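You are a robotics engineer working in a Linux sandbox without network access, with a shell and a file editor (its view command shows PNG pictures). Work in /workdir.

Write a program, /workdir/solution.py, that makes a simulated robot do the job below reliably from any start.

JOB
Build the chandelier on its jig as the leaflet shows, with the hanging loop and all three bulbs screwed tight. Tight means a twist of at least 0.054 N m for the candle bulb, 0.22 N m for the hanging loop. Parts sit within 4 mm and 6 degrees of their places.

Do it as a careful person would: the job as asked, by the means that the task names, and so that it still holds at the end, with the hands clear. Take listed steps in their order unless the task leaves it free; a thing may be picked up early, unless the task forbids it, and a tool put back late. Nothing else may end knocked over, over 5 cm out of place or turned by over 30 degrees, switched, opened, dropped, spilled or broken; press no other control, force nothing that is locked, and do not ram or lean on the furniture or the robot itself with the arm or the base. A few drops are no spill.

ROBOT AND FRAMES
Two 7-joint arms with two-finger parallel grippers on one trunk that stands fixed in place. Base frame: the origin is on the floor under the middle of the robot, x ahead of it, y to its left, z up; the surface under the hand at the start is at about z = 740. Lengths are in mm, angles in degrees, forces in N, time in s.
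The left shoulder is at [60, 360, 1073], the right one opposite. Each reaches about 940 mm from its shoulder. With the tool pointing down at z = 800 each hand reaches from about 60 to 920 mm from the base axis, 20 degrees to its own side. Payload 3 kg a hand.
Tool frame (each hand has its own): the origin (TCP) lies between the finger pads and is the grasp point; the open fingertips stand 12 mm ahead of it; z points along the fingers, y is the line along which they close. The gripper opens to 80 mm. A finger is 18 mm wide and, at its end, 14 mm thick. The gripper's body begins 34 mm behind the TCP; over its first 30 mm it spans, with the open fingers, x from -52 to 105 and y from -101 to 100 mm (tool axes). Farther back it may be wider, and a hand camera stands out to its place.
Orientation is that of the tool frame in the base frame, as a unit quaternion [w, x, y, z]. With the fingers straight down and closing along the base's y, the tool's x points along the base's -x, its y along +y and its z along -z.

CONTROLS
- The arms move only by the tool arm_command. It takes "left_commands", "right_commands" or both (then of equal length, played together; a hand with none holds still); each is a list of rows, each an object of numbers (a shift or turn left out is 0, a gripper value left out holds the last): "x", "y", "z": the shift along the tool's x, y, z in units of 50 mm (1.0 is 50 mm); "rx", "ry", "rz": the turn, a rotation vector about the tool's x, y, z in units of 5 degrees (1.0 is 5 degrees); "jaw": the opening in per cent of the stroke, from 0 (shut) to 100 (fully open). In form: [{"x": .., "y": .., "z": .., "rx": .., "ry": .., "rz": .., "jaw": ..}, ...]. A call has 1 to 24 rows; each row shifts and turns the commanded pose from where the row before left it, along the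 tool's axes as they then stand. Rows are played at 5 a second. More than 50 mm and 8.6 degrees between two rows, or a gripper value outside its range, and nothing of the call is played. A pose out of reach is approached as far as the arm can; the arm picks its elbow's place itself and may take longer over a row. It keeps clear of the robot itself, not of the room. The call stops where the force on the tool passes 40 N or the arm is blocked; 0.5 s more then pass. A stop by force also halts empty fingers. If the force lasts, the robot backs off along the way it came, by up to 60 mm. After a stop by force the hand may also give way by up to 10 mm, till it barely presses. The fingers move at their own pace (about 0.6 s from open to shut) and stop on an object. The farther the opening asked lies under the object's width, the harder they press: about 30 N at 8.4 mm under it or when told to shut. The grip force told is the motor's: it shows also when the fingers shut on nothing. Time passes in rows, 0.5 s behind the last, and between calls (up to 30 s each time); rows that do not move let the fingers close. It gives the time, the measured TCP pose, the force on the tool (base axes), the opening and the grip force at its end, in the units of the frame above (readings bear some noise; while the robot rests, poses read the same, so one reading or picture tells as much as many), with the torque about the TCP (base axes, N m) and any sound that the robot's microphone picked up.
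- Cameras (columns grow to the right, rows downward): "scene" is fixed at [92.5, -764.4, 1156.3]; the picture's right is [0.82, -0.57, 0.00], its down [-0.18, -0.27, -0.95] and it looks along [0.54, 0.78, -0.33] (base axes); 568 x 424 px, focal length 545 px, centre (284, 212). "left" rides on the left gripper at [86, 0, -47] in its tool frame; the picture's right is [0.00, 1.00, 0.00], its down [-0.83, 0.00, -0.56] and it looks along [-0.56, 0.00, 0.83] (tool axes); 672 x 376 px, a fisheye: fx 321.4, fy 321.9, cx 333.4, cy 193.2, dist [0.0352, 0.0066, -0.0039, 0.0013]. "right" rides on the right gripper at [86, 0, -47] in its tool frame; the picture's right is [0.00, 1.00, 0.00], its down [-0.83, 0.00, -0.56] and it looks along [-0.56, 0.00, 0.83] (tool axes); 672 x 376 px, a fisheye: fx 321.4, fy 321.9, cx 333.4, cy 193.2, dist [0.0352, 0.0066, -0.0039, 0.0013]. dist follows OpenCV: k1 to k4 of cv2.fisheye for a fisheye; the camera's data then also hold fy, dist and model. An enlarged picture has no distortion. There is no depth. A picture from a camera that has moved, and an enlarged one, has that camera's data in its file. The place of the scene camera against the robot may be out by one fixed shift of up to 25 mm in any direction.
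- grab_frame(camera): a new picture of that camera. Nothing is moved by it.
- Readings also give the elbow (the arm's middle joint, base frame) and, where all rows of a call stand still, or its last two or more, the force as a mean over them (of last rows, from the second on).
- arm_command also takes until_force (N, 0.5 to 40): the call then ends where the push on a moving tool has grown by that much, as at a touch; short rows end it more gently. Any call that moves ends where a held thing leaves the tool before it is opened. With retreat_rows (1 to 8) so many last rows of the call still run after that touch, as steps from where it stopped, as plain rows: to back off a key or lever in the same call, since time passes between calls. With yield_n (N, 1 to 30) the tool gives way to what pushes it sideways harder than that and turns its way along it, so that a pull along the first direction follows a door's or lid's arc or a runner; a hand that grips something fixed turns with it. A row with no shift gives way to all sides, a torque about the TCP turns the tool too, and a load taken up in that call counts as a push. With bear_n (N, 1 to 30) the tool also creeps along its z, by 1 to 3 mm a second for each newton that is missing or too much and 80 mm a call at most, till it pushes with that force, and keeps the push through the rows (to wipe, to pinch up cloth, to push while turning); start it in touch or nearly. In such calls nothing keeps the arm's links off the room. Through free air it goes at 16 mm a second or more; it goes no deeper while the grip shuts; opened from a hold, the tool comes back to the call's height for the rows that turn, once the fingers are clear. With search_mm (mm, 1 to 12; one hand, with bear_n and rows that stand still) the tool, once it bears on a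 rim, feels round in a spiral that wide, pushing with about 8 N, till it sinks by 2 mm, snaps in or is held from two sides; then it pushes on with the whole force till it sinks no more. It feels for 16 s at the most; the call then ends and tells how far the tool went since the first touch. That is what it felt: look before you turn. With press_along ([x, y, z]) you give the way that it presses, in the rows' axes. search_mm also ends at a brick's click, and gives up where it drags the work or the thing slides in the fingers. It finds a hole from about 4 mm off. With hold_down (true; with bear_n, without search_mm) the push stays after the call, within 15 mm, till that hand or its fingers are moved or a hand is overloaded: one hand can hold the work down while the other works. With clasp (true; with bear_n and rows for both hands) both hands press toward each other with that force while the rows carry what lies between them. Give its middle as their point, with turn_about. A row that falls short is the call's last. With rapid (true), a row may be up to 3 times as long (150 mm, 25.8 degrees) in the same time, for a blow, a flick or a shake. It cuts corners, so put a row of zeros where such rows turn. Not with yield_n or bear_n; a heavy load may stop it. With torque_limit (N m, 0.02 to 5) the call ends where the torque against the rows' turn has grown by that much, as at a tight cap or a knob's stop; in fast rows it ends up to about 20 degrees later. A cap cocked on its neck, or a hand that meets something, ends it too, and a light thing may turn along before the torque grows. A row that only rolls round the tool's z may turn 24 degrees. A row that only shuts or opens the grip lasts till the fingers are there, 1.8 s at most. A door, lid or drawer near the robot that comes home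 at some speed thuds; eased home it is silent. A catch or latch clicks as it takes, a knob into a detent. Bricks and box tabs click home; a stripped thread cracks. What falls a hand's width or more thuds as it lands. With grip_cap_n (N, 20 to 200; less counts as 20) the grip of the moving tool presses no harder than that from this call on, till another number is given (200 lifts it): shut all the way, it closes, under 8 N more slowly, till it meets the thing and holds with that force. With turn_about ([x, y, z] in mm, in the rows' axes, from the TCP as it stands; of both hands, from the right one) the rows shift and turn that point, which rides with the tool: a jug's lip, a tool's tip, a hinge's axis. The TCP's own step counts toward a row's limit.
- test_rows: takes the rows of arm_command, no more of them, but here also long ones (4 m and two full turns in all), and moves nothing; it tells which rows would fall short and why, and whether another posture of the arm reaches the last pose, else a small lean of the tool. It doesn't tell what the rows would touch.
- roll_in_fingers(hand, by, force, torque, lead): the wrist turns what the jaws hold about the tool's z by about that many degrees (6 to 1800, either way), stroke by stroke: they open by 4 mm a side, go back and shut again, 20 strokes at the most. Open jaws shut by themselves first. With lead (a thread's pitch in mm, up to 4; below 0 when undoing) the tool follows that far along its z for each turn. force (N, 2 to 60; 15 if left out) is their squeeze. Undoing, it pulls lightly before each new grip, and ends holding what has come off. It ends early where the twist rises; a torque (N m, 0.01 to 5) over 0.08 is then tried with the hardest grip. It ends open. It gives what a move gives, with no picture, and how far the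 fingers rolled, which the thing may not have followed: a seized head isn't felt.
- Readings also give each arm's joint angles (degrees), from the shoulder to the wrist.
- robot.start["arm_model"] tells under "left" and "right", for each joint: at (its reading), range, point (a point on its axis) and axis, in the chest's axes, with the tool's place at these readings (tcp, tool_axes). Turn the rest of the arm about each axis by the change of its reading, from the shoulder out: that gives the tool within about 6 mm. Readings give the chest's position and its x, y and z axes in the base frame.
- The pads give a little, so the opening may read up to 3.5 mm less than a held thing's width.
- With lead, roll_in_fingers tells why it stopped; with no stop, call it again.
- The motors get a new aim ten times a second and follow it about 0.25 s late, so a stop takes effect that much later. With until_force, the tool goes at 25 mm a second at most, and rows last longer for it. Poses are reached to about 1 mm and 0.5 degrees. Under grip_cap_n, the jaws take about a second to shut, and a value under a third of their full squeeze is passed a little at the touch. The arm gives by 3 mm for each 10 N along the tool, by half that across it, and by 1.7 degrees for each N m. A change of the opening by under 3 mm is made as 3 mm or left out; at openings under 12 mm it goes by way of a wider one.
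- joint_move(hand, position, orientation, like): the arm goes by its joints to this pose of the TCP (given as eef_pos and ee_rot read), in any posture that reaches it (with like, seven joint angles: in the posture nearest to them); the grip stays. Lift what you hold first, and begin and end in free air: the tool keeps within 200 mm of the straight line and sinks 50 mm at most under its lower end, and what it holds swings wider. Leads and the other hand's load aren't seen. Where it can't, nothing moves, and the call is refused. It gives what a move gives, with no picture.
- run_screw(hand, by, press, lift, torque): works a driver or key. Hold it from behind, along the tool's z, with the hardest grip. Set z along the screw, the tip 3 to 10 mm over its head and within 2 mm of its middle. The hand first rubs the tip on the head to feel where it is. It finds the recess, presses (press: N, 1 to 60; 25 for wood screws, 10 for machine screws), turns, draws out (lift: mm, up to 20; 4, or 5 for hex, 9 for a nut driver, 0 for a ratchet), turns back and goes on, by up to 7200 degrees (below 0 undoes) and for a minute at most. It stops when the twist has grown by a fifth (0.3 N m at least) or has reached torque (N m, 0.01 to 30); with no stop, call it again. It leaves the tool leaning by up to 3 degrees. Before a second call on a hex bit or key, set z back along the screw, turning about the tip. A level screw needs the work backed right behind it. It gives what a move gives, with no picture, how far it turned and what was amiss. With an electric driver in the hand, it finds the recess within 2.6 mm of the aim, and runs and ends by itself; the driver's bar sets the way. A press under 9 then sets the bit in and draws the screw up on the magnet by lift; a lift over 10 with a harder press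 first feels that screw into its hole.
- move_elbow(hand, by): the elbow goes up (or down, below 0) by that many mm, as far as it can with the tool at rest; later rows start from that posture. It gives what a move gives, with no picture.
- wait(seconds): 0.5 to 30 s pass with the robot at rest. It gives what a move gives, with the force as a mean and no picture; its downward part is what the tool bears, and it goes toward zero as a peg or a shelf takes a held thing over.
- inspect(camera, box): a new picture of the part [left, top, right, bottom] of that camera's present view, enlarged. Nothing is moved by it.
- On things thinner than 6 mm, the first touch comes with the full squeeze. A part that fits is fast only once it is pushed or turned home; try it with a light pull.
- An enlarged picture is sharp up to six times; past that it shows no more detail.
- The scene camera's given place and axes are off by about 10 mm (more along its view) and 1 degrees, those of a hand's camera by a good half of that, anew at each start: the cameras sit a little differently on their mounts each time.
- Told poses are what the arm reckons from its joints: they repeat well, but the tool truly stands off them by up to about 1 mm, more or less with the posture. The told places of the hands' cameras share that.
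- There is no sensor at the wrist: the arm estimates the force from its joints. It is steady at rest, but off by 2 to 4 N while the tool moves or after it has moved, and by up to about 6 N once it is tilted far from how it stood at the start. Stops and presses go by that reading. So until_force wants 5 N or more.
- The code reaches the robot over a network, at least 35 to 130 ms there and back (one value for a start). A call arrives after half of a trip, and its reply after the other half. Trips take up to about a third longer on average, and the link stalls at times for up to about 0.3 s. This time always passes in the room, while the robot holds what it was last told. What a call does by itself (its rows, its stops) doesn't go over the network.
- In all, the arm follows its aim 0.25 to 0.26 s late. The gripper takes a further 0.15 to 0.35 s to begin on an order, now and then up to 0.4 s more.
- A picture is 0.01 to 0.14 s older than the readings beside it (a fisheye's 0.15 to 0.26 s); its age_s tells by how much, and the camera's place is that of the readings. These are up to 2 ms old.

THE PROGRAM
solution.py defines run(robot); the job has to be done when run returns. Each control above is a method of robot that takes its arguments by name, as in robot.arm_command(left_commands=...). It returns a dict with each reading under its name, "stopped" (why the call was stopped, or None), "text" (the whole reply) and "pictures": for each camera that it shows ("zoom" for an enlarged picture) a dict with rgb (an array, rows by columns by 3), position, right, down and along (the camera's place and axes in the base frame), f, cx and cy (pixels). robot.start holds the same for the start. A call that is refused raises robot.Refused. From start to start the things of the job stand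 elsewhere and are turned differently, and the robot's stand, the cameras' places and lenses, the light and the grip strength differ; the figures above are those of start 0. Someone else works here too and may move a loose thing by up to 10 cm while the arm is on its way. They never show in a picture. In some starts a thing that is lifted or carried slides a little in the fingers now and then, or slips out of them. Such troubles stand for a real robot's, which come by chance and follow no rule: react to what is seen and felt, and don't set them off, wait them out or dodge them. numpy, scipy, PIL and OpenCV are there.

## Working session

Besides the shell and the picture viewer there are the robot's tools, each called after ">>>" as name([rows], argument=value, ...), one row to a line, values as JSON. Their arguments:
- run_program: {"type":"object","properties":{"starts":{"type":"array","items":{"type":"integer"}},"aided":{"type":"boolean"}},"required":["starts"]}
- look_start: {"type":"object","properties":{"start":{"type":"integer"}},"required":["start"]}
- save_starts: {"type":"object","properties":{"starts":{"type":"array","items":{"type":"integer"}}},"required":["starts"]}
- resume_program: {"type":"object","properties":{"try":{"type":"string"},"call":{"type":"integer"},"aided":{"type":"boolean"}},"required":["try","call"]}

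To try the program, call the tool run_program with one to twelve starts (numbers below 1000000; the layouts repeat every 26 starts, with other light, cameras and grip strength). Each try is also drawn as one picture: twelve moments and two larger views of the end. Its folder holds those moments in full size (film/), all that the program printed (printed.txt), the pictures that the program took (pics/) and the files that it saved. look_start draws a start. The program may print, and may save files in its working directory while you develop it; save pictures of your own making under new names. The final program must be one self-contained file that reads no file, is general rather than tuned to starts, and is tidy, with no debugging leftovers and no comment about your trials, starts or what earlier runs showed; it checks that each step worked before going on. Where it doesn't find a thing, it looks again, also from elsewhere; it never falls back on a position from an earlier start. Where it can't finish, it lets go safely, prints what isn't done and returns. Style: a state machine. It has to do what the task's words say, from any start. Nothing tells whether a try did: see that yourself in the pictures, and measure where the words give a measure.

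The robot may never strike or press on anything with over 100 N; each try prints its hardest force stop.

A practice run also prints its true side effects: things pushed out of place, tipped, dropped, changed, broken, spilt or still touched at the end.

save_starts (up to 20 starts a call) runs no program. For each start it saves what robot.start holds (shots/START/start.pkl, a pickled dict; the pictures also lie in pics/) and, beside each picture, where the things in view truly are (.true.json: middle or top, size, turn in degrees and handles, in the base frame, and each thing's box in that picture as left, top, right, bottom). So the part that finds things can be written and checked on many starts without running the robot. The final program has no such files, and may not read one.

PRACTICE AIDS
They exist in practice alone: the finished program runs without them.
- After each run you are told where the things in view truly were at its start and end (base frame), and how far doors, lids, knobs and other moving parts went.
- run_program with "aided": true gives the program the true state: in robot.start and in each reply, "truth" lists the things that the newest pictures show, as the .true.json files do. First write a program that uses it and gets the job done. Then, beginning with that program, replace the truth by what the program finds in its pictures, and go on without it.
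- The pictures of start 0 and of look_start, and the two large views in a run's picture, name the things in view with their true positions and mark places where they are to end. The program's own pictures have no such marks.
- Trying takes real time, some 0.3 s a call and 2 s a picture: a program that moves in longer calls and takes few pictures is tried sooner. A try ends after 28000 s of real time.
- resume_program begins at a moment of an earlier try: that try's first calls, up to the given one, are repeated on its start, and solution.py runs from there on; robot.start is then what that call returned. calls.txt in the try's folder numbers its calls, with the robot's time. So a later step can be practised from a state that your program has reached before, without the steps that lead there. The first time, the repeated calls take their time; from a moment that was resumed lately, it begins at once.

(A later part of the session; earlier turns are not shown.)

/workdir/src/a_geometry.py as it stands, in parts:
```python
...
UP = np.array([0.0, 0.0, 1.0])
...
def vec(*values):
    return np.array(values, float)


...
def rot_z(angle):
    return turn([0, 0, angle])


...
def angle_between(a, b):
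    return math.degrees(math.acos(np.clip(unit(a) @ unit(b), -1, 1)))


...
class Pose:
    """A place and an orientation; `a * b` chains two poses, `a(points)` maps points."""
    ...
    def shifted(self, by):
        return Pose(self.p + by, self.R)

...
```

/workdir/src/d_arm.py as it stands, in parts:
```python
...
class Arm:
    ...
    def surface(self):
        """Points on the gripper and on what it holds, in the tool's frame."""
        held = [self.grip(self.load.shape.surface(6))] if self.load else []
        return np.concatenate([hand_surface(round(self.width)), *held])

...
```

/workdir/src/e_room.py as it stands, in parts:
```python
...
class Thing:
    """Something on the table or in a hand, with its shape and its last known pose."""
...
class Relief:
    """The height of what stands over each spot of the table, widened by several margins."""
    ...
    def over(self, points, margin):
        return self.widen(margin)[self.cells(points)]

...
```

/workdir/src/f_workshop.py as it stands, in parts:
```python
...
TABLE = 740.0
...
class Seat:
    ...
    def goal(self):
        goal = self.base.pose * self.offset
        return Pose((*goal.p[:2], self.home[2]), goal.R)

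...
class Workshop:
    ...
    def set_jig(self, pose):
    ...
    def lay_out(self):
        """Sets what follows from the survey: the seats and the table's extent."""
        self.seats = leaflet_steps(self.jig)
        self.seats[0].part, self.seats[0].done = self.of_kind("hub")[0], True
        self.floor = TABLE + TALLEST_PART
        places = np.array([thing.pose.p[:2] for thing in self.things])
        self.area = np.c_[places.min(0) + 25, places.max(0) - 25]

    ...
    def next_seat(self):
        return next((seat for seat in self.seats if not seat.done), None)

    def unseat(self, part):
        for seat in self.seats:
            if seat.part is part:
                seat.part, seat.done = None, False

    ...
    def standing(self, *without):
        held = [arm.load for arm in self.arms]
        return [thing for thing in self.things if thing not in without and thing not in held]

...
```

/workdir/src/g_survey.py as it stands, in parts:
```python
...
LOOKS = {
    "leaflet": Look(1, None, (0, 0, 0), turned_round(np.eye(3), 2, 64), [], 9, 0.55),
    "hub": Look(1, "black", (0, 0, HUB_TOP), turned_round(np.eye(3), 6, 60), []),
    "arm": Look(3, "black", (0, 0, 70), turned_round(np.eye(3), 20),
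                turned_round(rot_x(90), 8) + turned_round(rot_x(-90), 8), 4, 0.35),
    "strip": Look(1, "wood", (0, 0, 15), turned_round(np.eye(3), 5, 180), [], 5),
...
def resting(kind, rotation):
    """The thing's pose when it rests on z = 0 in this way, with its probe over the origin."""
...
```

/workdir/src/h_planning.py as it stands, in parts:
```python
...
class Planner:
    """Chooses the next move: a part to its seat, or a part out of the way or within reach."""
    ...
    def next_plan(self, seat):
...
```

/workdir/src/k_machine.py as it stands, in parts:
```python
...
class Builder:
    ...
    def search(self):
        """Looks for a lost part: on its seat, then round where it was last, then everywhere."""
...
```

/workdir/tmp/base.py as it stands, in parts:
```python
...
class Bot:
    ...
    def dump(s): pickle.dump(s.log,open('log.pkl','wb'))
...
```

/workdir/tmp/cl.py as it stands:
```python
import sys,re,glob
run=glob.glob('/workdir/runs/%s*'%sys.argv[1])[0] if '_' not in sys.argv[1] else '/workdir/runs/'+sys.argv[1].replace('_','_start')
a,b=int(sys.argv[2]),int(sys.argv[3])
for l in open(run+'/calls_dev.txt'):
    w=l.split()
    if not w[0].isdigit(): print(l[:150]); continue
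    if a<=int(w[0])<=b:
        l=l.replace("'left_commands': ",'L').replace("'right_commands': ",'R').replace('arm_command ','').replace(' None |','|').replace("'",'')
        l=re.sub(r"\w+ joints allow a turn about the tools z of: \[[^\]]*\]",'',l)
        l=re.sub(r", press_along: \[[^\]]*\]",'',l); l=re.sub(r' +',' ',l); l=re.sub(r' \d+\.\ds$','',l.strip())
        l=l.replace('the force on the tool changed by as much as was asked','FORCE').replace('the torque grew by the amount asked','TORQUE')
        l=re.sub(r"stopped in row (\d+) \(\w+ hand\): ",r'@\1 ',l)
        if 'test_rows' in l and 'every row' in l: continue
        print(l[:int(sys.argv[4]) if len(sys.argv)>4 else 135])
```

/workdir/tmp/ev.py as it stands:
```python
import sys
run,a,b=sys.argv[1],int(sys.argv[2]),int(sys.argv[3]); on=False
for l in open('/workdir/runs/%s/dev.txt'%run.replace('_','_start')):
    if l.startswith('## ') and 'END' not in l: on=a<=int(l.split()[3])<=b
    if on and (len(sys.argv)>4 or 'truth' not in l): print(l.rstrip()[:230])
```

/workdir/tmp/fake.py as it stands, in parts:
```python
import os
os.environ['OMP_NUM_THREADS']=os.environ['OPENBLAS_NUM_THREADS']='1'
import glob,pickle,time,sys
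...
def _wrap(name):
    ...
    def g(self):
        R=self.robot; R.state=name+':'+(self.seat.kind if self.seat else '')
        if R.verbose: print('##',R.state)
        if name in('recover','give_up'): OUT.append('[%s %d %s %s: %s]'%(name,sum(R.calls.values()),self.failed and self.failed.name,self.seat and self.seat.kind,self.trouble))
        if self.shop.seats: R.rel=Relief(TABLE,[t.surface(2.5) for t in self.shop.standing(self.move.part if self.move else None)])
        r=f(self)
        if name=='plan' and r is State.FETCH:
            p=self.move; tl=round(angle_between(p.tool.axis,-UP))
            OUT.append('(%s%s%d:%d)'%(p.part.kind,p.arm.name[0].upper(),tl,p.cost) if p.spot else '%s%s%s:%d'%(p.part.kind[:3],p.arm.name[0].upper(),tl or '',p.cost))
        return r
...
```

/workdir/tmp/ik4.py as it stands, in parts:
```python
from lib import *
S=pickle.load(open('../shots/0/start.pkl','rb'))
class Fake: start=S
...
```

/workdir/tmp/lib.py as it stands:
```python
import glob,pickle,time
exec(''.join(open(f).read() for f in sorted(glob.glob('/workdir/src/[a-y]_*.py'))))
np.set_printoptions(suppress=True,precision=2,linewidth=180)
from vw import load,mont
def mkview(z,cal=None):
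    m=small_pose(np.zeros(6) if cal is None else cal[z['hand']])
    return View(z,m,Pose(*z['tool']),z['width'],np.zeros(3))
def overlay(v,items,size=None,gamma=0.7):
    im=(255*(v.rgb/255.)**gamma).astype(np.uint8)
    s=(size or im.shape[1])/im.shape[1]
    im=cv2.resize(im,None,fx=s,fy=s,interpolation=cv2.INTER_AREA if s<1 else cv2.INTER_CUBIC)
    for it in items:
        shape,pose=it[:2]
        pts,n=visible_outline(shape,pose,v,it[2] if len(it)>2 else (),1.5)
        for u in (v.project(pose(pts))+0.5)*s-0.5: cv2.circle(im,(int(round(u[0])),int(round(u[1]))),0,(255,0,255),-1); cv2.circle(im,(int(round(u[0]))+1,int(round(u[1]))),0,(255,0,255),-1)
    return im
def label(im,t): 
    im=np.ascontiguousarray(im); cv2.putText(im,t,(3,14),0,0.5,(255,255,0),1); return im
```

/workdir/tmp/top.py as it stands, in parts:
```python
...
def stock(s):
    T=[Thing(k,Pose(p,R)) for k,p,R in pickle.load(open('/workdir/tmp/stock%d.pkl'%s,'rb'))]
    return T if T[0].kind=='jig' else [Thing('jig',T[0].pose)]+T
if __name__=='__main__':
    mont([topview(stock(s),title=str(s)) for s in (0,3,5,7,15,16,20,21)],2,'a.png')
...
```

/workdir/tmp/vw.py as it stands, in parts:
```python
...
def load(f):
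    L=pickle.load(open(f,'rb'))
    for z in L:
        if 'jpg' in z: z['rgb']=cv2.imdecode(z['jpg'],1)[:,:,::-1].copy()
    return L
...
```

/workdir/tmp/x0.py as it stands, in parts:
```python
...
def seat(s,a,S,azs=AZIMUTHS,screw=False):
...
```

View /workdir/runs/043_start37/film.png

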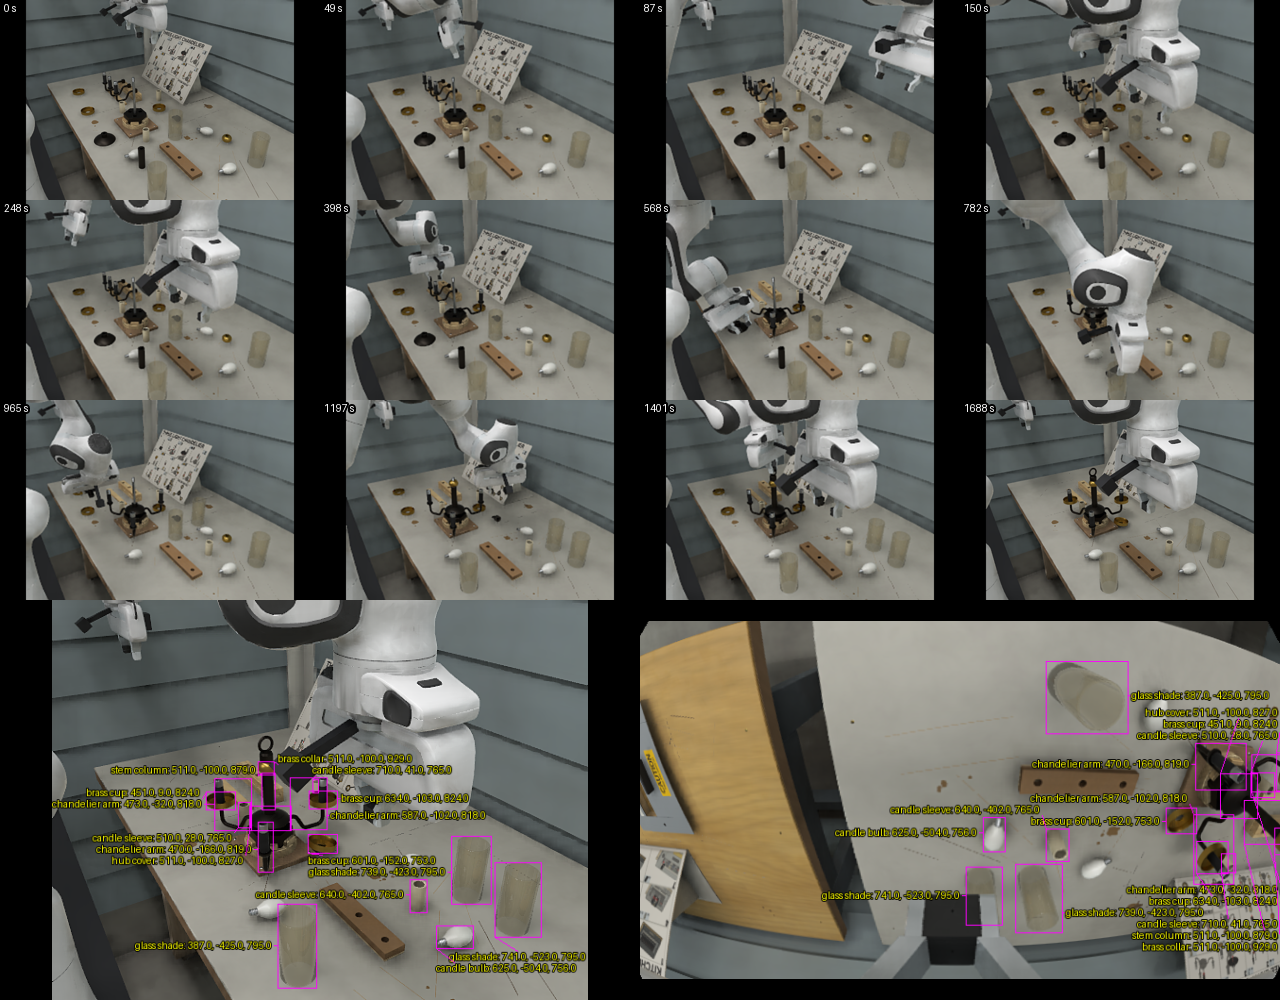

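```bash
cd /workdir/tmp && cat > slips3.py <<'EOF'
import glob,re,sys
for d in sorted(sum((glob.glob('../runs/%s*'%a) for a in sys.argv[1:]),[])):
    L=[l.rstrip() for l in open(d+'/dev.txt') if not l.startswith('   fit') and not l.startswith('   truth')]
    for i,l in enumerate(L):
        if 'recover' in l and ('left the tool' in l or 'slipped' in l):
            p=[x for x in L[:i] if 'PLAN' in x][-1]; kind=p.split()[1]
            n=next((x for x in L[i:] if 'PLAN '+kind in x),'none')
            print(d[8:],l.split()[3],kind,re.search(r'\[.*?\]',p)[0],'->',re.sub(r'Hold\(height=|width=|aside=| +(?= )','',n[9+len(kind):]))
EOF
python3 slips3.py 038 039 04; python3 ev.py 043_47 1030 1200 | grep -v "^   fit" | cut -c1-200
```

```text
038_start18 446 collar [ 533.  -377.1  739.9] -> [ 545.1 -374.1 739.9] right az -80 tilt 0 14, 36) right seat 2.5
038_start23 506 loop [449.5 142.3 756.4] -> 
038_start42 622 shade [ 860.8 -243.5  739.5] -> [ 509.5 -344. 739.9] right az -30 tilt 10 96, 54) right seat 3.2
039_start59 1356 shade [ 510.9 -239.5  739.9] -> 
040_start60 690 cup [595.7 545.7 740. ] -> [595.6 546.1 739.5] left az -140 tilt 0 15, 60, 0) left seat 3.9
040_start63 314 arm [519.7 180.5 748.1] -> [520.6 180.3 747.9] left az 90 tilt 10 101, 17, 0) left seat 3.1
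040_start64 675 cup [431.8 217.  740. ] -> [431.5 216.4 739.6] right az -60 tilt 10 15, 60, 0) right seat 4.0
040_start64 1588 shade [ 632.1 -128.4  739.9] -> [ 627.7 -133.4 738.9] right az 130 tilt 10 96, 54, 0) right seat 4.0
041_start73 293 arm [468.1  60.  747.9] -> [468.1 130.3 747.7] left az -90 tilt 10 101, 17, 0) left seat 5.1
041_start76 634 cup [540.5 130.7 739.9] -> [ 445.9 -512.1 740.7] right az 160 tilt 10 15, 60, 0) right seat 4.3
042_start73 1179 bulb [ 584.8 -331.7  760.1] -> [ 536.5 -289.6 759.8] right az -146 tilt 17 6, 11, 0) left seat 11.0
043_start26 415 loop [469.5 205.3 756.6] -> [472.1 207.6 756.3] right az -41 tilt 15 24, 51, 0) right [375.2 241.5 756.8] 25.0
043_start26 770 cup [712.1 140.6 739.9] -> 
043_start33 298 arm [519.7 179.1 748.4] -> [519.8 109.4 748.3] left az 90 tilt 0 101, 17, 0) left seat 2.6
043_start33 428 collar [ 663.1 -299.8  739.9] -> [ 663.1 -301. 739.9] right az 160 tilt 0 14, 36, 0) right seat 3.8
043_start33 866 sleeve [634.  -14.4 740.1] -> [379.3 46.7 739.8] right az -70 tilt 20 42, 25, 0) right seat 4.3
043_start37 294 arm [520.3 179.1 748.2] -> [520.8 177.5 747.8] left az 91 tilt 0 101, 17, 0) left seat 2.7
043_start37 442 column [ 411.1 -337.4  739.9] -> [ 442.8 -346.1 751.1] right az 169 tilt 0 30, 22, 0) left seat 7.6
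043_start37 540 column [ 403.  -389.4  751.2] -> [ 405.4 -398.3 750.7] right az -171 tilt 0 60, 22, 0) right [ 408.6 -523.9 751. ] 23.3
043_start37 600 column [ 410.5 -525.7  748.8] -> [ 412. -529.6 750.8] right az -140 tilt 0 30, 22, 0) left seat 6.4
043_start37 702 collar [ 748.7 -383.5  740. ] -> [ 592.9 -178.1 739.9] right az 130 tilt 20 14, 36, 0) right seat 8.9
043_start37 1050 cup [664.8 -38.1 739.8] -> 
043_start47 284 arm [469.1  61.1 748. ] -> [469.7 59.3 747.8] right az -89 tilt 10 101, 17, 0) right seat 4.0
043_start47 338 arm [469.7  59.3 747.8] -> [469. 201.9 747.9] left az -90 tilt 10 101, 17, 0) left seat 4.6
043_start47 466 arm [393.1 157.5 750.7] -> [390.8 88. 752.6] right az 162 tilt 12 68, 17, 0) left seat 9.8
043_start47 663 collar [ 393.3 -463.2  739.9] -> [ 437.9 -489.2 739.9] right az 180 tilt 20 14, 36, 0) right seat 5.3
043_start47 1032 sleeve [469.8 -12.3 739.8] -> [345.1 -19. 739.9] left az 10 tilt 20 42, 25, 0) left seat 10.0Traceback (most recent call last):
  File "/workdir/tmp/ev.py", line 4, in <module>
    if l.startswith('## ') and 'END' not in l: on=a<=int(l.split()[3])<=b
                                                     ~~~^^^^^^^^^^^^^^
ValueError: invalid literal for int() with base 10: 'call'
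```

View /workdir/runs/043_start33/film.png

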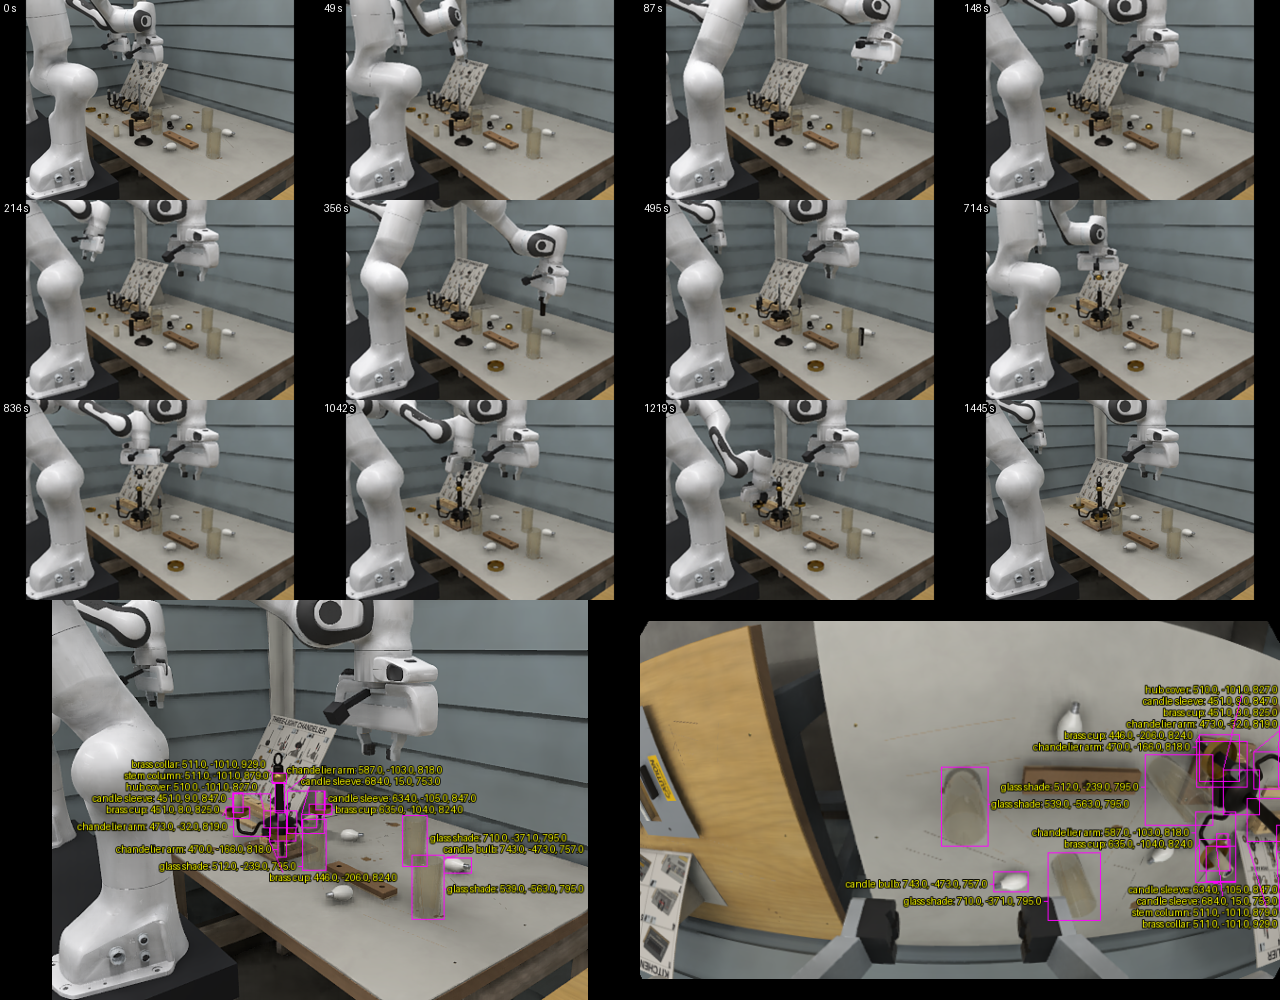

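```bash
cd /workdir/tmp && sed -i "s/if l.startswith('## ') and 'END' not in l:/if l.startswith('## ') and 'END' not in l and 'INJECT' not in l:/" ev.py && cat > mc.py <<'EOF'
import os
os.environ['OMP_NUM_THREADS']=os.environ['OPENBLAS_NUM_THREADS']='1'
from top import *
import sys
class Fake: start=pickle.load(open('../shots/0/start.pkl','rb'))
def snap(shop): return ([(t.kind,t.pose.p,t.pose.R) for t in shop.things],[(shop.things.index(x.part) if x.part else None,x.done) for x in shop.seats],shop.area)
def unsnap(st):
    s=Workshop(Fake); T=[Thing(k,Pose(p,R)) for k,p,R in st[0]]; s.set_jig(T[0].pose); s.things=T; s.jig=T[0]; s.lay_out(); s.area=st[2]
    for x,(i,d) in zip(s.seats,st[1]): x.part,x.done=(None if i is None else s.things[i]),d
    return s
def apply(shop,seat,p):
    shop.unseat(p.part)
    if p.spot: p.part.pose=p.spot
    else: p.part.pose=seat.goal.shifted(-UP*seat.thread); seat.part=p.part; seat.done=True
def desc(p): return ('(%s%s%d:%d)' if p.spot else '%s%s%d:%d')%(p.part.kind,p.arm.name[0].upper(),angle_between(p.tool.axis,-UP),p.cost)
def rescue(st,i):
    shop=unsnap(st); part=shop.things[i]; P=Planner(shop); out=[]; before=part.pose
    while (seat:=shop.next_seat()):
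        try: p=P.next_plan(seat)
        except CannotFinish: return False,out
        out.append(desc(p)); apply(shop,seat,p)
        if p.part is part: return True,out
    return True,out
SPREAD={'cup':8,'cover':10,'collar':20,'loop':20,'shade':12}
TOPPLE={'cup':0,'cover':0,'collar':0.3,'shade':0.25,'sleeve':0.8,'column':0.8,'arm':0.6}
def dropped(shop,part,rng):
    k=part.kind
    rel=Relief(TABLE,[c[c[:,2]<TABLE+(300 if t.kind=='leaflet' else 36)] for t in shop.standing(part) for c in [t.surface(2.5)]])
    for _ in range(200):
        top=rng.random()<TOPPLE.get(k,1)
        if k=='arm' and not top: return None
        rests=[r for r in LOOKS[k].laid+LOOKS[k].fallen if (r[2,2]<0.9)==top]
        R=rot_z(rng.uniform(0,360))@rests[rng.integers(len(rests))]
        c=part.pose(LOOKS[k].probe)[:2]+rng.normal(0,SPREAD.get(k,40) if not(top and k=='shade') else 45,2)
        pose=resting(k,R).shifted(vec(*c,TABLE)); pts=pose(part.shape.surface(6))
        if (rel.over(pts,2.5)-1.5<np.maximum(pts[:,2],TABLE+2)).all() and c[0]>shop.jig.pose.p[0]-215 and abs(c[1]-shop.jig.pose.p[1])<630: return pose
def sim(s,N):
    rng=np.random.default_rng(s); shop=Workshop(Fake); T=stock(s); shop.set_jig(T[0].pose); shop.things=T; shop.jig=T[0]; shop.lay_out(); P=Planner(shop); cases=[]
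    while seat:=shop.next_seat():
        p=P.next_plan(seat); old=p.part.pose
        for _ in range(N if p.part.kind!='hub' else 0):
            pose=dropped(shop,p.part,rng)
            if pose is None: continue
            p.part.pose=pose; st=snap(shop); p.part.pose=old; i=shop.things.index(p.part)
            t=time.time(); ok,out=rescue(st,i); cases.append((s,p.part.kind,ok,st,i,out,time.time()-t))
        apply(shop,seat,p)
    print(s,len(cases),[(c[1],c[3][0][c[4]][1].round()) for c in cases if not c[2]],flush=True)
    pickle.dump(cases,open('mc%d.pkl'%s,'wb'))
if __name__=='__main__':
    for s in sys.argv[1:]: sim(int(s),1)
EOF
(timeout 570 python3 mc.py 0 1 2 3 4 5 6 7 8 9 10 11 12 > o1.txt 2>&1 &  timeout 570 python3 mc.py 13 14 15 16 17 18 19 20 21 22 23 24 25 > o2.txt 2>&1; wait); cat o1.txt o2.txt | sed 's/array//g' | cut -c1-300
```

```text
0 19 []
1 19 []
2 20 []
3 21 []
4 21 [('sleeve', ([619., 167., 752.]))]
5 20 []
6 20 [('sleeve', ([555., 133., 752.]))]
7 20 []
8 22 [('sleeve', ([733., 120., 740.]))]
9 22 []
13 18 []
14 19 []
15 21 [('bulb', ([ 535., -170.,  760.]))]
16 23 [('shade', ([956., -37., 767.])), ('sleeve', ([623., 110., 752.]))]
17 19 []
18 20 []
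19 19 [('sleeve', ([467., 126., 752.]))]
```

```bash
cd /workdir/tmp && python3 ev.py 043_37 440 640 | grep -v "^   fit" | cut -c1-200; python3 ev.py 043_37 476 490 | cut -c1-200 | tail -20;  python3 cl.py 043_47 1738 1750 260 | grep -v "^REF" | sed 's/position.*like/like/' | cut -c1-260; grep -n REFUSED ../runs/043*/calls_dev.txt | cut -c1-120; grep -c leant ../runs/043*/calls_dev.txt
```

```text
## recover call 442 t 684.6 column TROUBLE: the left arm did not get through: the held thing left the tool
## search call 443 t 685.7 column
## plan call 476 t 736.0 column
   PLAN column [ 442.8 -346.1  751.1] right az 169 tilt 0 Hold(height=30, width=22, aside=0) left seat 7.6
## fetch call 476 t 736.0 column
## hand_over call 488 t 752.7 column
## recover call 489 t 754.9 column TROUBLE: the hands would touch each other
## hand_over call 490 t 756.1 column
## recover call 491 t 756.9 column TROUBLE: the hands would touch each other
## hand_over call 492 t 758.1 column
## recover call 493 t 758.9 column TROUBLE: the hands would touch each other
## put_back call 494 t 760.0 column
## plan call 504 t 772.6 column
   PLAN shade [ 387.4 -471.3  739.9] right az 160 tilt 10 Hold(height=96, width=54, aside=0) right [ 737.6 -225.4  740. ] 15.8
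## fetch call 504 t 772.6 column
## put_aside call 517 t 789.4 column
## plan call 527 t 804.5 column
   PLAN column [ 403.  -389.4  751.2] right az -170 tilt 12 Hold(height=30, width=22, aside=0) left seat 14.8
## fetch call 527 t 804.5 column
## INJECT column call 540 [ 432.6 -386.4  783.4]
## recover call 540 t 821.3 column TROUBLE: the right arm did not get through: the held thing left the tool
## search call 541 t 822.4 column
## plan call 566 t 857.3 column
   PLAN column [ 405.4 -398.3  750.7] right az -171 tilt 0 Hold(height=60, width=22, aside=0) right [ 408.6 -523.9  751. ] 23.3
## fetch call 566 t 857.3 column
## put_aside call 578 t 874.9 column
## plan call 588 t 887.5 column
   PLAN column [ 410.5 -525.7  748.8] right az -141 tilt 0 Hold(height=30, width=22, aside=0) left seat 7.0
## fetch call 588 t 887.5 column
## recover call 600 t 901.8 column TROUBLE: the right arm did not get through: stopped in row 3 (right hand): the held thing left the tool; the commanded pose is now the measured one
## search call 601 t 902.9 column
## plan call 626 t 940.5 column
   PLAN column [ 412.  -529.6  750.8] right az -140 tilt 0 Hold(height=30, width=22, aside=0) left seat 6.4
## fetch call 626 t 940.5 column
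## hand_over call 639 t 957.8 column
## plan call 476 t 736.0 column
   PLAN column [ 442.8 -346.1  751.1] right az 169 tilt 0 Hold(height=30, width=22, aside=0) left seat 7.6
## fetch call 476 t 736.0 column
   fit column [482] at [ 442.5 -345.1  750.8] d [-0.3  1.  -0.2] r [-0.  -0.2 -1.4] score 0.45
   fit column [482] at [ 442.9 -345.   749.5] d [ 0.1  1.1 -1.6] r [-0.5 -2.4 -1.6] score 0.48
   fit column [488] at [ 443.  -344.   787.2] d [0.7 0.8 0.8] r [ 0.2  0.7 -0.2] score 0.34
   fit column [488] at [ 442.4 -343.4  784.5] d [ 0.1  1.3 -1.8] r [-0.5 -2.8 -0.5] score 0.29
   fit column [488] at [ 443.  -343.4  787.3] d [-1.9 -6.   1. ] r [0.  0.9 8.3] score 0.30
   fit column [488] at [ 443.4 -348.5  785.3] d [ 1.7  4.  -1. ] r [-0.4 -2.8 -5.8] score 0.22
   fit column [488] at [ 446.5 -331.8  777.8] d [-2.8 -0.6 -8.6] r [-0.7 -2.4  1.7] score 0.12
   fit column [488] at [ 445.8 -358.   790.4] d [2.8 2.1 4.1] r [ 0.6  2.8 -3.3] score 0.14
   fit column [488] at [ 442.  -343.   791.1] d [-0.4  1.8 -3. ] r [-0.2 -0.6 -2.2] score 0.26
   fit column [488] at [ 440.4 -352.2  793.3] d [ -4.7 -14.7  -0.7] r [-0.2 -0.6 19.1] score 0.09
   fit column [488] at [ 440.4 -346.1  792.7] d [-1.4  6.5 -1.4] r [ 0.2  1.9 -9.2] score 0.21
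   fit column [488] at [ 445.8 -340.1  789.6] d [-3.7 -9.  -4.2] r [ 0.1 -0.4 15. ] score 0.12
   fit column [488] at [ 443.8 -349.2  789.6] d [ 0.7 11.  -4.2] r [  0.1   1.7 -16.8] score 0.12
   fit column [488] at [ 440.7 -343.6  786.5] d [-3.4  1.5  7.7] r [ 0.4  1.6 -1.6] score 0.73
## hand_over call 488 t 752.7 column
## recover call 489 t 754.9 column TROUBLE: the hands would touch each other
## hand_over call 490 t 756.1 column
1738 test_rows {R16} right hand would fall short: row 2, 3, 4, 5, 6, 7, 8, 9, 10, 11, 12, 13, 14, 15, 16 (row 2: the arm would meet the other arm; short by 23.0 mm and 0.0 degrees; another posture of the arm reaches the l
1739 test_rows {R16} right hand would fall short: row 5, 6, 7, 8, 9, 10, 11, 12, 13, 14, 15, 16 (row 5: the arm would meet the other arm; short by 198.0 mm and 16.0 degrees; another posture of the arm reaches the last pos
1740 test_rows {R16} right hand would fall short: row 2, 3, 4, 5, 6, 7, 8, 9, 10, 11, 12, 13, 14, 15, 16 (row 2: the arm would meet the other arm; short by 5.0 mm and 0.0 degrees; another posture of the arm reaches the la
1741 test_rows {R13} right hand would fall short: row 5, 6, 7, 8, 9, 10, 11, 12, 13 (row 5: the arm would meet the other arm; short by 81.0 mm and 13.0 degrees; another posture of the arm reaches the last pose)
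1742 test_rows {R6} right hand would fall short: row 1, 2, 3, 4, 5, 6 (row 1: the arm would meet the other arm; short by 23.0 mm and 0.0 degrees; no clear posture reaches the last pose from here; it does with the tool tu
1743 test_rows {R5} right hand would fall short: row 1, 2, 3, 4, 5 (row 1: the arm would meet the other arm; short by 24.0 mm and 0.0 degrees; no clear posture reaches the last pose from here; it does with the tool turne
1744 test_rows {R4} right hand would fall short: row 1, 2, 3, 4 (row 1: the arm would meet the other arm; short by 24.0 mm and 0.0 degrees; no clear posture reaches the last pose from here; it does with the tool turned b
1745 test_rows {R3} right hand would fall short: row 1, 2, 3 (row 1: the arm would meet the other arm; short by 24.0 mm and 0.0 degrees; no clear posture reaches the last pose from here; it does with the tool turned by [
1746 test_rows {R2} right hand would fall short: row 1, 2 (row 1: the arm would meet the other arm; short by 27.0 mm and 0.0 degrees; no clear posture reaches the last pose from here; it does with the tool turned by [14.
1747 test_rows {R2} right hand would fall short: row 1, 2 (row 1: the arm would meet the other arm; short by 6.0 mm and 0.0 degrees; no clear posture reaches the last pose from here; it does with the tool turned by [14.0
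1749 2468.5 {R1} p [197.3 186.8 979.6] F [-0.7 -1.1 -0.5] M [0.05, -0.04, -0.08] w 0.0 24.7 None q [74, 16, 1, 108, 1, 70, 5] e [104, -197, 1353] |
1749 REFUSED joint_move it found no way there; nothing moved
1750 2469.7 wait {seconds: 0.5} p [197.2 186.6 979.6] F [-0.9 -1.3 -0.8] M [0.06, -0.04, -0.08] w 0.0 25.1 None q [74, 16, 1, 108, 1, 70, 5] e [104, -197, 1353] |
../runs/043_start47/calls_dev.txt:945:944 REFUSED joint_move it found no way there; nothing moved
../runs/043_start47/calls_dev.txt:1751:1749 REFUSED joint_move it found no way there; nothing moved
../runs/043_start47/calls_dev.txt:1783:1780 REFUSED joint_move it found no way there; nothing moved
../runs/043_start26/calls_dev.txt:0
../runs/043_start33/calls_dev.txt:0
../runs/043_start37/calls_dev.txt:0
../runs/043_start47/calls_dev.txt:0
```

```bash
cd /workdir; ls; wc -l src/*.py; ls tmp | head -80
```

```text
build.py
pics
runs
shots
solution.py
src
start0
tmp
   134 src/a_geometry.py
   224 src/b_shapes.py
   282 src/c_vision.py
   300 src/d_arm.py
   124 src/e_room.py
   197 src/f_workshop.py
   144 src/g_calibration.py
   202 src/g_survey.py
    90 src/g_tumble.py
   338 src/h_planning.py
   291 src/i_handling.py
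   177 src/j_screwing.py
   210 src/k_machine.py
  2713 total
a.png
a.txt
a0.png
a15.png
b.png
b.txt
base.py
c.png
cal0.pkl
cal1.py
cal2.py
cal3.py
cal4.pkl
cal4.py
cal5.py
chance.txt
cl.py
dev.py
e1.py
e2.py
e3.py
e4.py
e5.py
ev.py
fake.py
fk.py
fk2.py
full.py
g1.py
g2.py
g3.py
grid.py
ik1.py
ik2.py
ik3.py
ik4.py
inject.py
jigs.pkl
lib.py
lint.py
m.png
m.py
mc.py
mc0.pkl
mc1.pkl
mc13.pkl
mc14.pkl
mc15.pkl
mc16.pkl
mc17.pkl
mc18.pkl
mc19.pkl
mc2.pkl
mc3.pkl
mc4.pkl
mc5.pkl
mc6.pkl
mc7.pkl
mc8.pkl
mc9.pkl
mon.txt
mont.py
o1.txt
o2.txt
opt.py
p1.py
p2.py
pe.py
ph.py
pq.py
prof
ps.py
q1.py
q2.py
q20.py
q21.py
q22.py
q23.py
q24.py
q25.py
```

```bash
cd /workdir; cat src/k_machine.py
```

```text
# ---------------------------------------------------------------------------------------------
# The job
# ---------------------------------------------------------------------------------------------

class State(Enum):
    FIND_JIG = auto()
    CALIBRATE = auto()
    SURVEY = auto()
    PLAN = auto()
    FETCH = auto()
    HAND_OVER = auto()
    PUT_ASIDE = auto()
    INSERT = auto()
    SCREW = auto()
    TRUE_UP = auto()
    RECOVER = auto()
    PUT_BACK = auto()
    SEARCH = auto()
    FINISH = auto()
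    GIVE_UP = auto()
    END = auto()


class Builder:
    """The state machine. Each state is the method of its name, which returns the next state."""
    SURVEYS = ((0, 180), (60, 150), (-60, 210))
    MOST_FAILURES, MOST_TRIES = 12, 3

    def __init__(self, robot):
        self.robot = robot
        self.shop = Workshop(robot)
        self.planner = Planner(self.shop)
        self.views = []
        self.seat = self.move = self.origin = self.failed = self.trouble = None
        self.lost = self.lost_at = None
        self.failures = self.tries = self.surveys = 0

    def run(self):
        state = State.FIND_JIG
        while state is not State.END:
            try:
                state = getattr(self, state.name.lower())()
            except (StepFailed, self.robot.Refused) as failure:
                self.failed, self.trouble = state, failure
                self.failures += 1
                state = State.RECOVER if self.failures < self.MOST_FAILURES else State.GIVE_UP
            except CannotFinish as reason:
                self.trouble, state = reason, State.GIVE_UP

    def find_jig(self):
        find_jig(self.shop)
        return State.CALIBRATE

    def calibrate(self):
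        for arm in self.shop.arms[::-1]:
            if not arm.calibrated:
                self.views += calibrate(self.shop, arm)
                self.views += overview(self.shop, arm, *self.SURVEYS[0])
        return State.SURVEY

    def survey(self):
        """Finds all parts that are not known; each further round looks from other places."""
        shop = self.shop
        if not self.views:
            for arm in shop.arms:
                self.views += overview(shop, arm, *self.SURVEYS[self.surveys])
        missing = take_stock(shop, self.views, bool(shop.seats or self.surveys))
        if shop.seats:
            missing = take_fallen(shop, self.views, missing, self.lost_at, 450)
        self.views, self.surveys = [], self.surveys + 1
        if missing and self.surveys < len(self.SURVEYS):
            return State.SURVEY
        if missing := [kind for kind in missing if kind not in FIXTURES]:
            raise CannotFinish("not found: " + ", ".join(missing))
        if not shop.seats:
            shop.lay_out()
        self.surveys = 0
        return State.PLAN

    def plan(self):
        self.seat, self.tries = self.shop.next_seat(), 0
        if self.seat is None:
            return State.FINISH
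        if self.seat.part:
            return State.SCREW
        self.move = self.planner.next_plan(self.seat)
        return State.FETCH

    def fetch(self):
        move = self.move
        move.arm.trying, self.origin = move.tool, move.part.pose
        fetch(self.shop, move)
        move.arm.trying = None
        return self.onward()

    def onward(self):
        if self.move.spot:
            return State.PUT_ASIDE
        return State.INSERT if self.shop.holder() is self.move.placer else State.HAND_OVER

    def hand_over(self):
        hand_over(self.shop, self.move.arm, self.move.grip)
        return State.INSERT

    def put_aside(self):
        put_down(self.shop, self.move.arm, self.move.hold, [self.move.spot], 30)
        return State.PLAN

    def insert(self):
        arm, part, seat = self.move.placer, self.move.part, self.seat
        insert(self.shop, arm, seat)
        if seat.thread:
            seat.part = part
            return State.SCREW
        let_go(self.shop, arm, part, opening_for(TOP_HOLDS[part.kind]))
        self.confirm(arm, part)
        return State.PLAN

    def screw(self):
        self.confirm(screw_tight(self.shop, self.seat), self.seat.part)
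        return State.TRUE_UP if self.shop.next_seat().kind == "shade" else State.PLAN

    def true_up(self):
        for seat in self.shop.seats:
            if seat.kind == "bulb":
                true_up(self.shop, seat)
        return State.PLAN

    def confirm(self, arm, part):
        check_seated(self.shop, arm, self.seat, part)
        self.seat.part, self.seat.done = part, True
        arm.trying, self.failures = None, 0

    def take_note(self):
        """After a failed step: notes what the hands still hold, and what not to try again."""
        self.shop.arms[0].settle()
        if isinstance(self.trouble, PartLost):
            self.lost = self.trouble.part
        for arm in self.shop.arms:
            arm.aim = arm.pose
            if arm.load and not arm.holds():
                self.lost, arm.load.pose = arm.load, arm.pose * arm.grip
                arm.load = arm.grip = None
            if arm.trying and not self.lost:
                arm.failures.append(arm.trying)
            arm.trying = None

    def recover(self):
        self.take_note()
        if self.lost:
            return State.SEARCH
        if self.shop.holder():
            self.tries += 1
            return self.onward() if self.tries < self.MOST_TRIES else State.PUT_BACK
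        if self.failed in (State.FIND_JIG, State.CALIBRATE, State.SURVEY):
            return self.failed
        return State.PLAN

    def put_back(self):
        shop, arm = self.shop, self.shop.holder()
        part, hold, origin = arm.load, self.move.hold, self.origin
        if arm is not self.move.arm:
            hold, origin = TOP_HOLDS[part.kind], Pose(origin(part.shape.middle))
        spots = [spot for _, spot in self.planner.spots(part, origin)]
        if part.kind == "arm" and origin is self.origin and is_upright(origin):
            spots = [origin]
        put_down(shop, arm, hold, spots, 180)
        return State.PLAN

    def search(self):
        """Looks for a lost part: on its seat, then round where it was last, then everywhere."""
        shop, part, seat = self.shop, self.lost, self.seat
        self.lost_at = place = vec(*part.pose(part.shape.middle)[:2], TABLE)
        if part in shop.things:
            shop.things.remove(part)
        shop.unseat(part)
        views = look_round(shop, place)
        self.lost = None
        if part.kind == seat.kind and (found := find_on_seat(shop, seat, views)):
            shop.things.append(found)
            if seat.thread or seat.bears(found.pose):
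                seat.part, seat.done = found, not seat.thread
        check_neighbours(shop, views, place)
        missing = take_fallen(shop, views, take_stock(shop, views, True, place), place, 200)
        return State.SURVEY if missing else State.PLAN

    def finish(self):
        for arm in self.shop.arms:
            self.shop.park(arm)
        print("The chandelier is built.")
        return State.END

    def give_up(self):
        for free_hand in (self.put_back, self.put_back, lambda: set_down_here(self.shop)):
            try:
                self.take_note()
                if self.shop.holder():
                    free_hand()
                for arm in self.shop.arms:
                    self.shop.park(arm)
                break
            except (StepFailed, self.robot.Refused) as failure:
                print(f"While stopping: {failure}.")
        undone = [seat.kind for seat in self.shop.seats if not seat.done] or ["everything"]
        print(f"Stopped: {self.trouble}. Not done: {', '.join(undone)}.")
        return State.END


def run(robot):
    Builder(robot).run()
```

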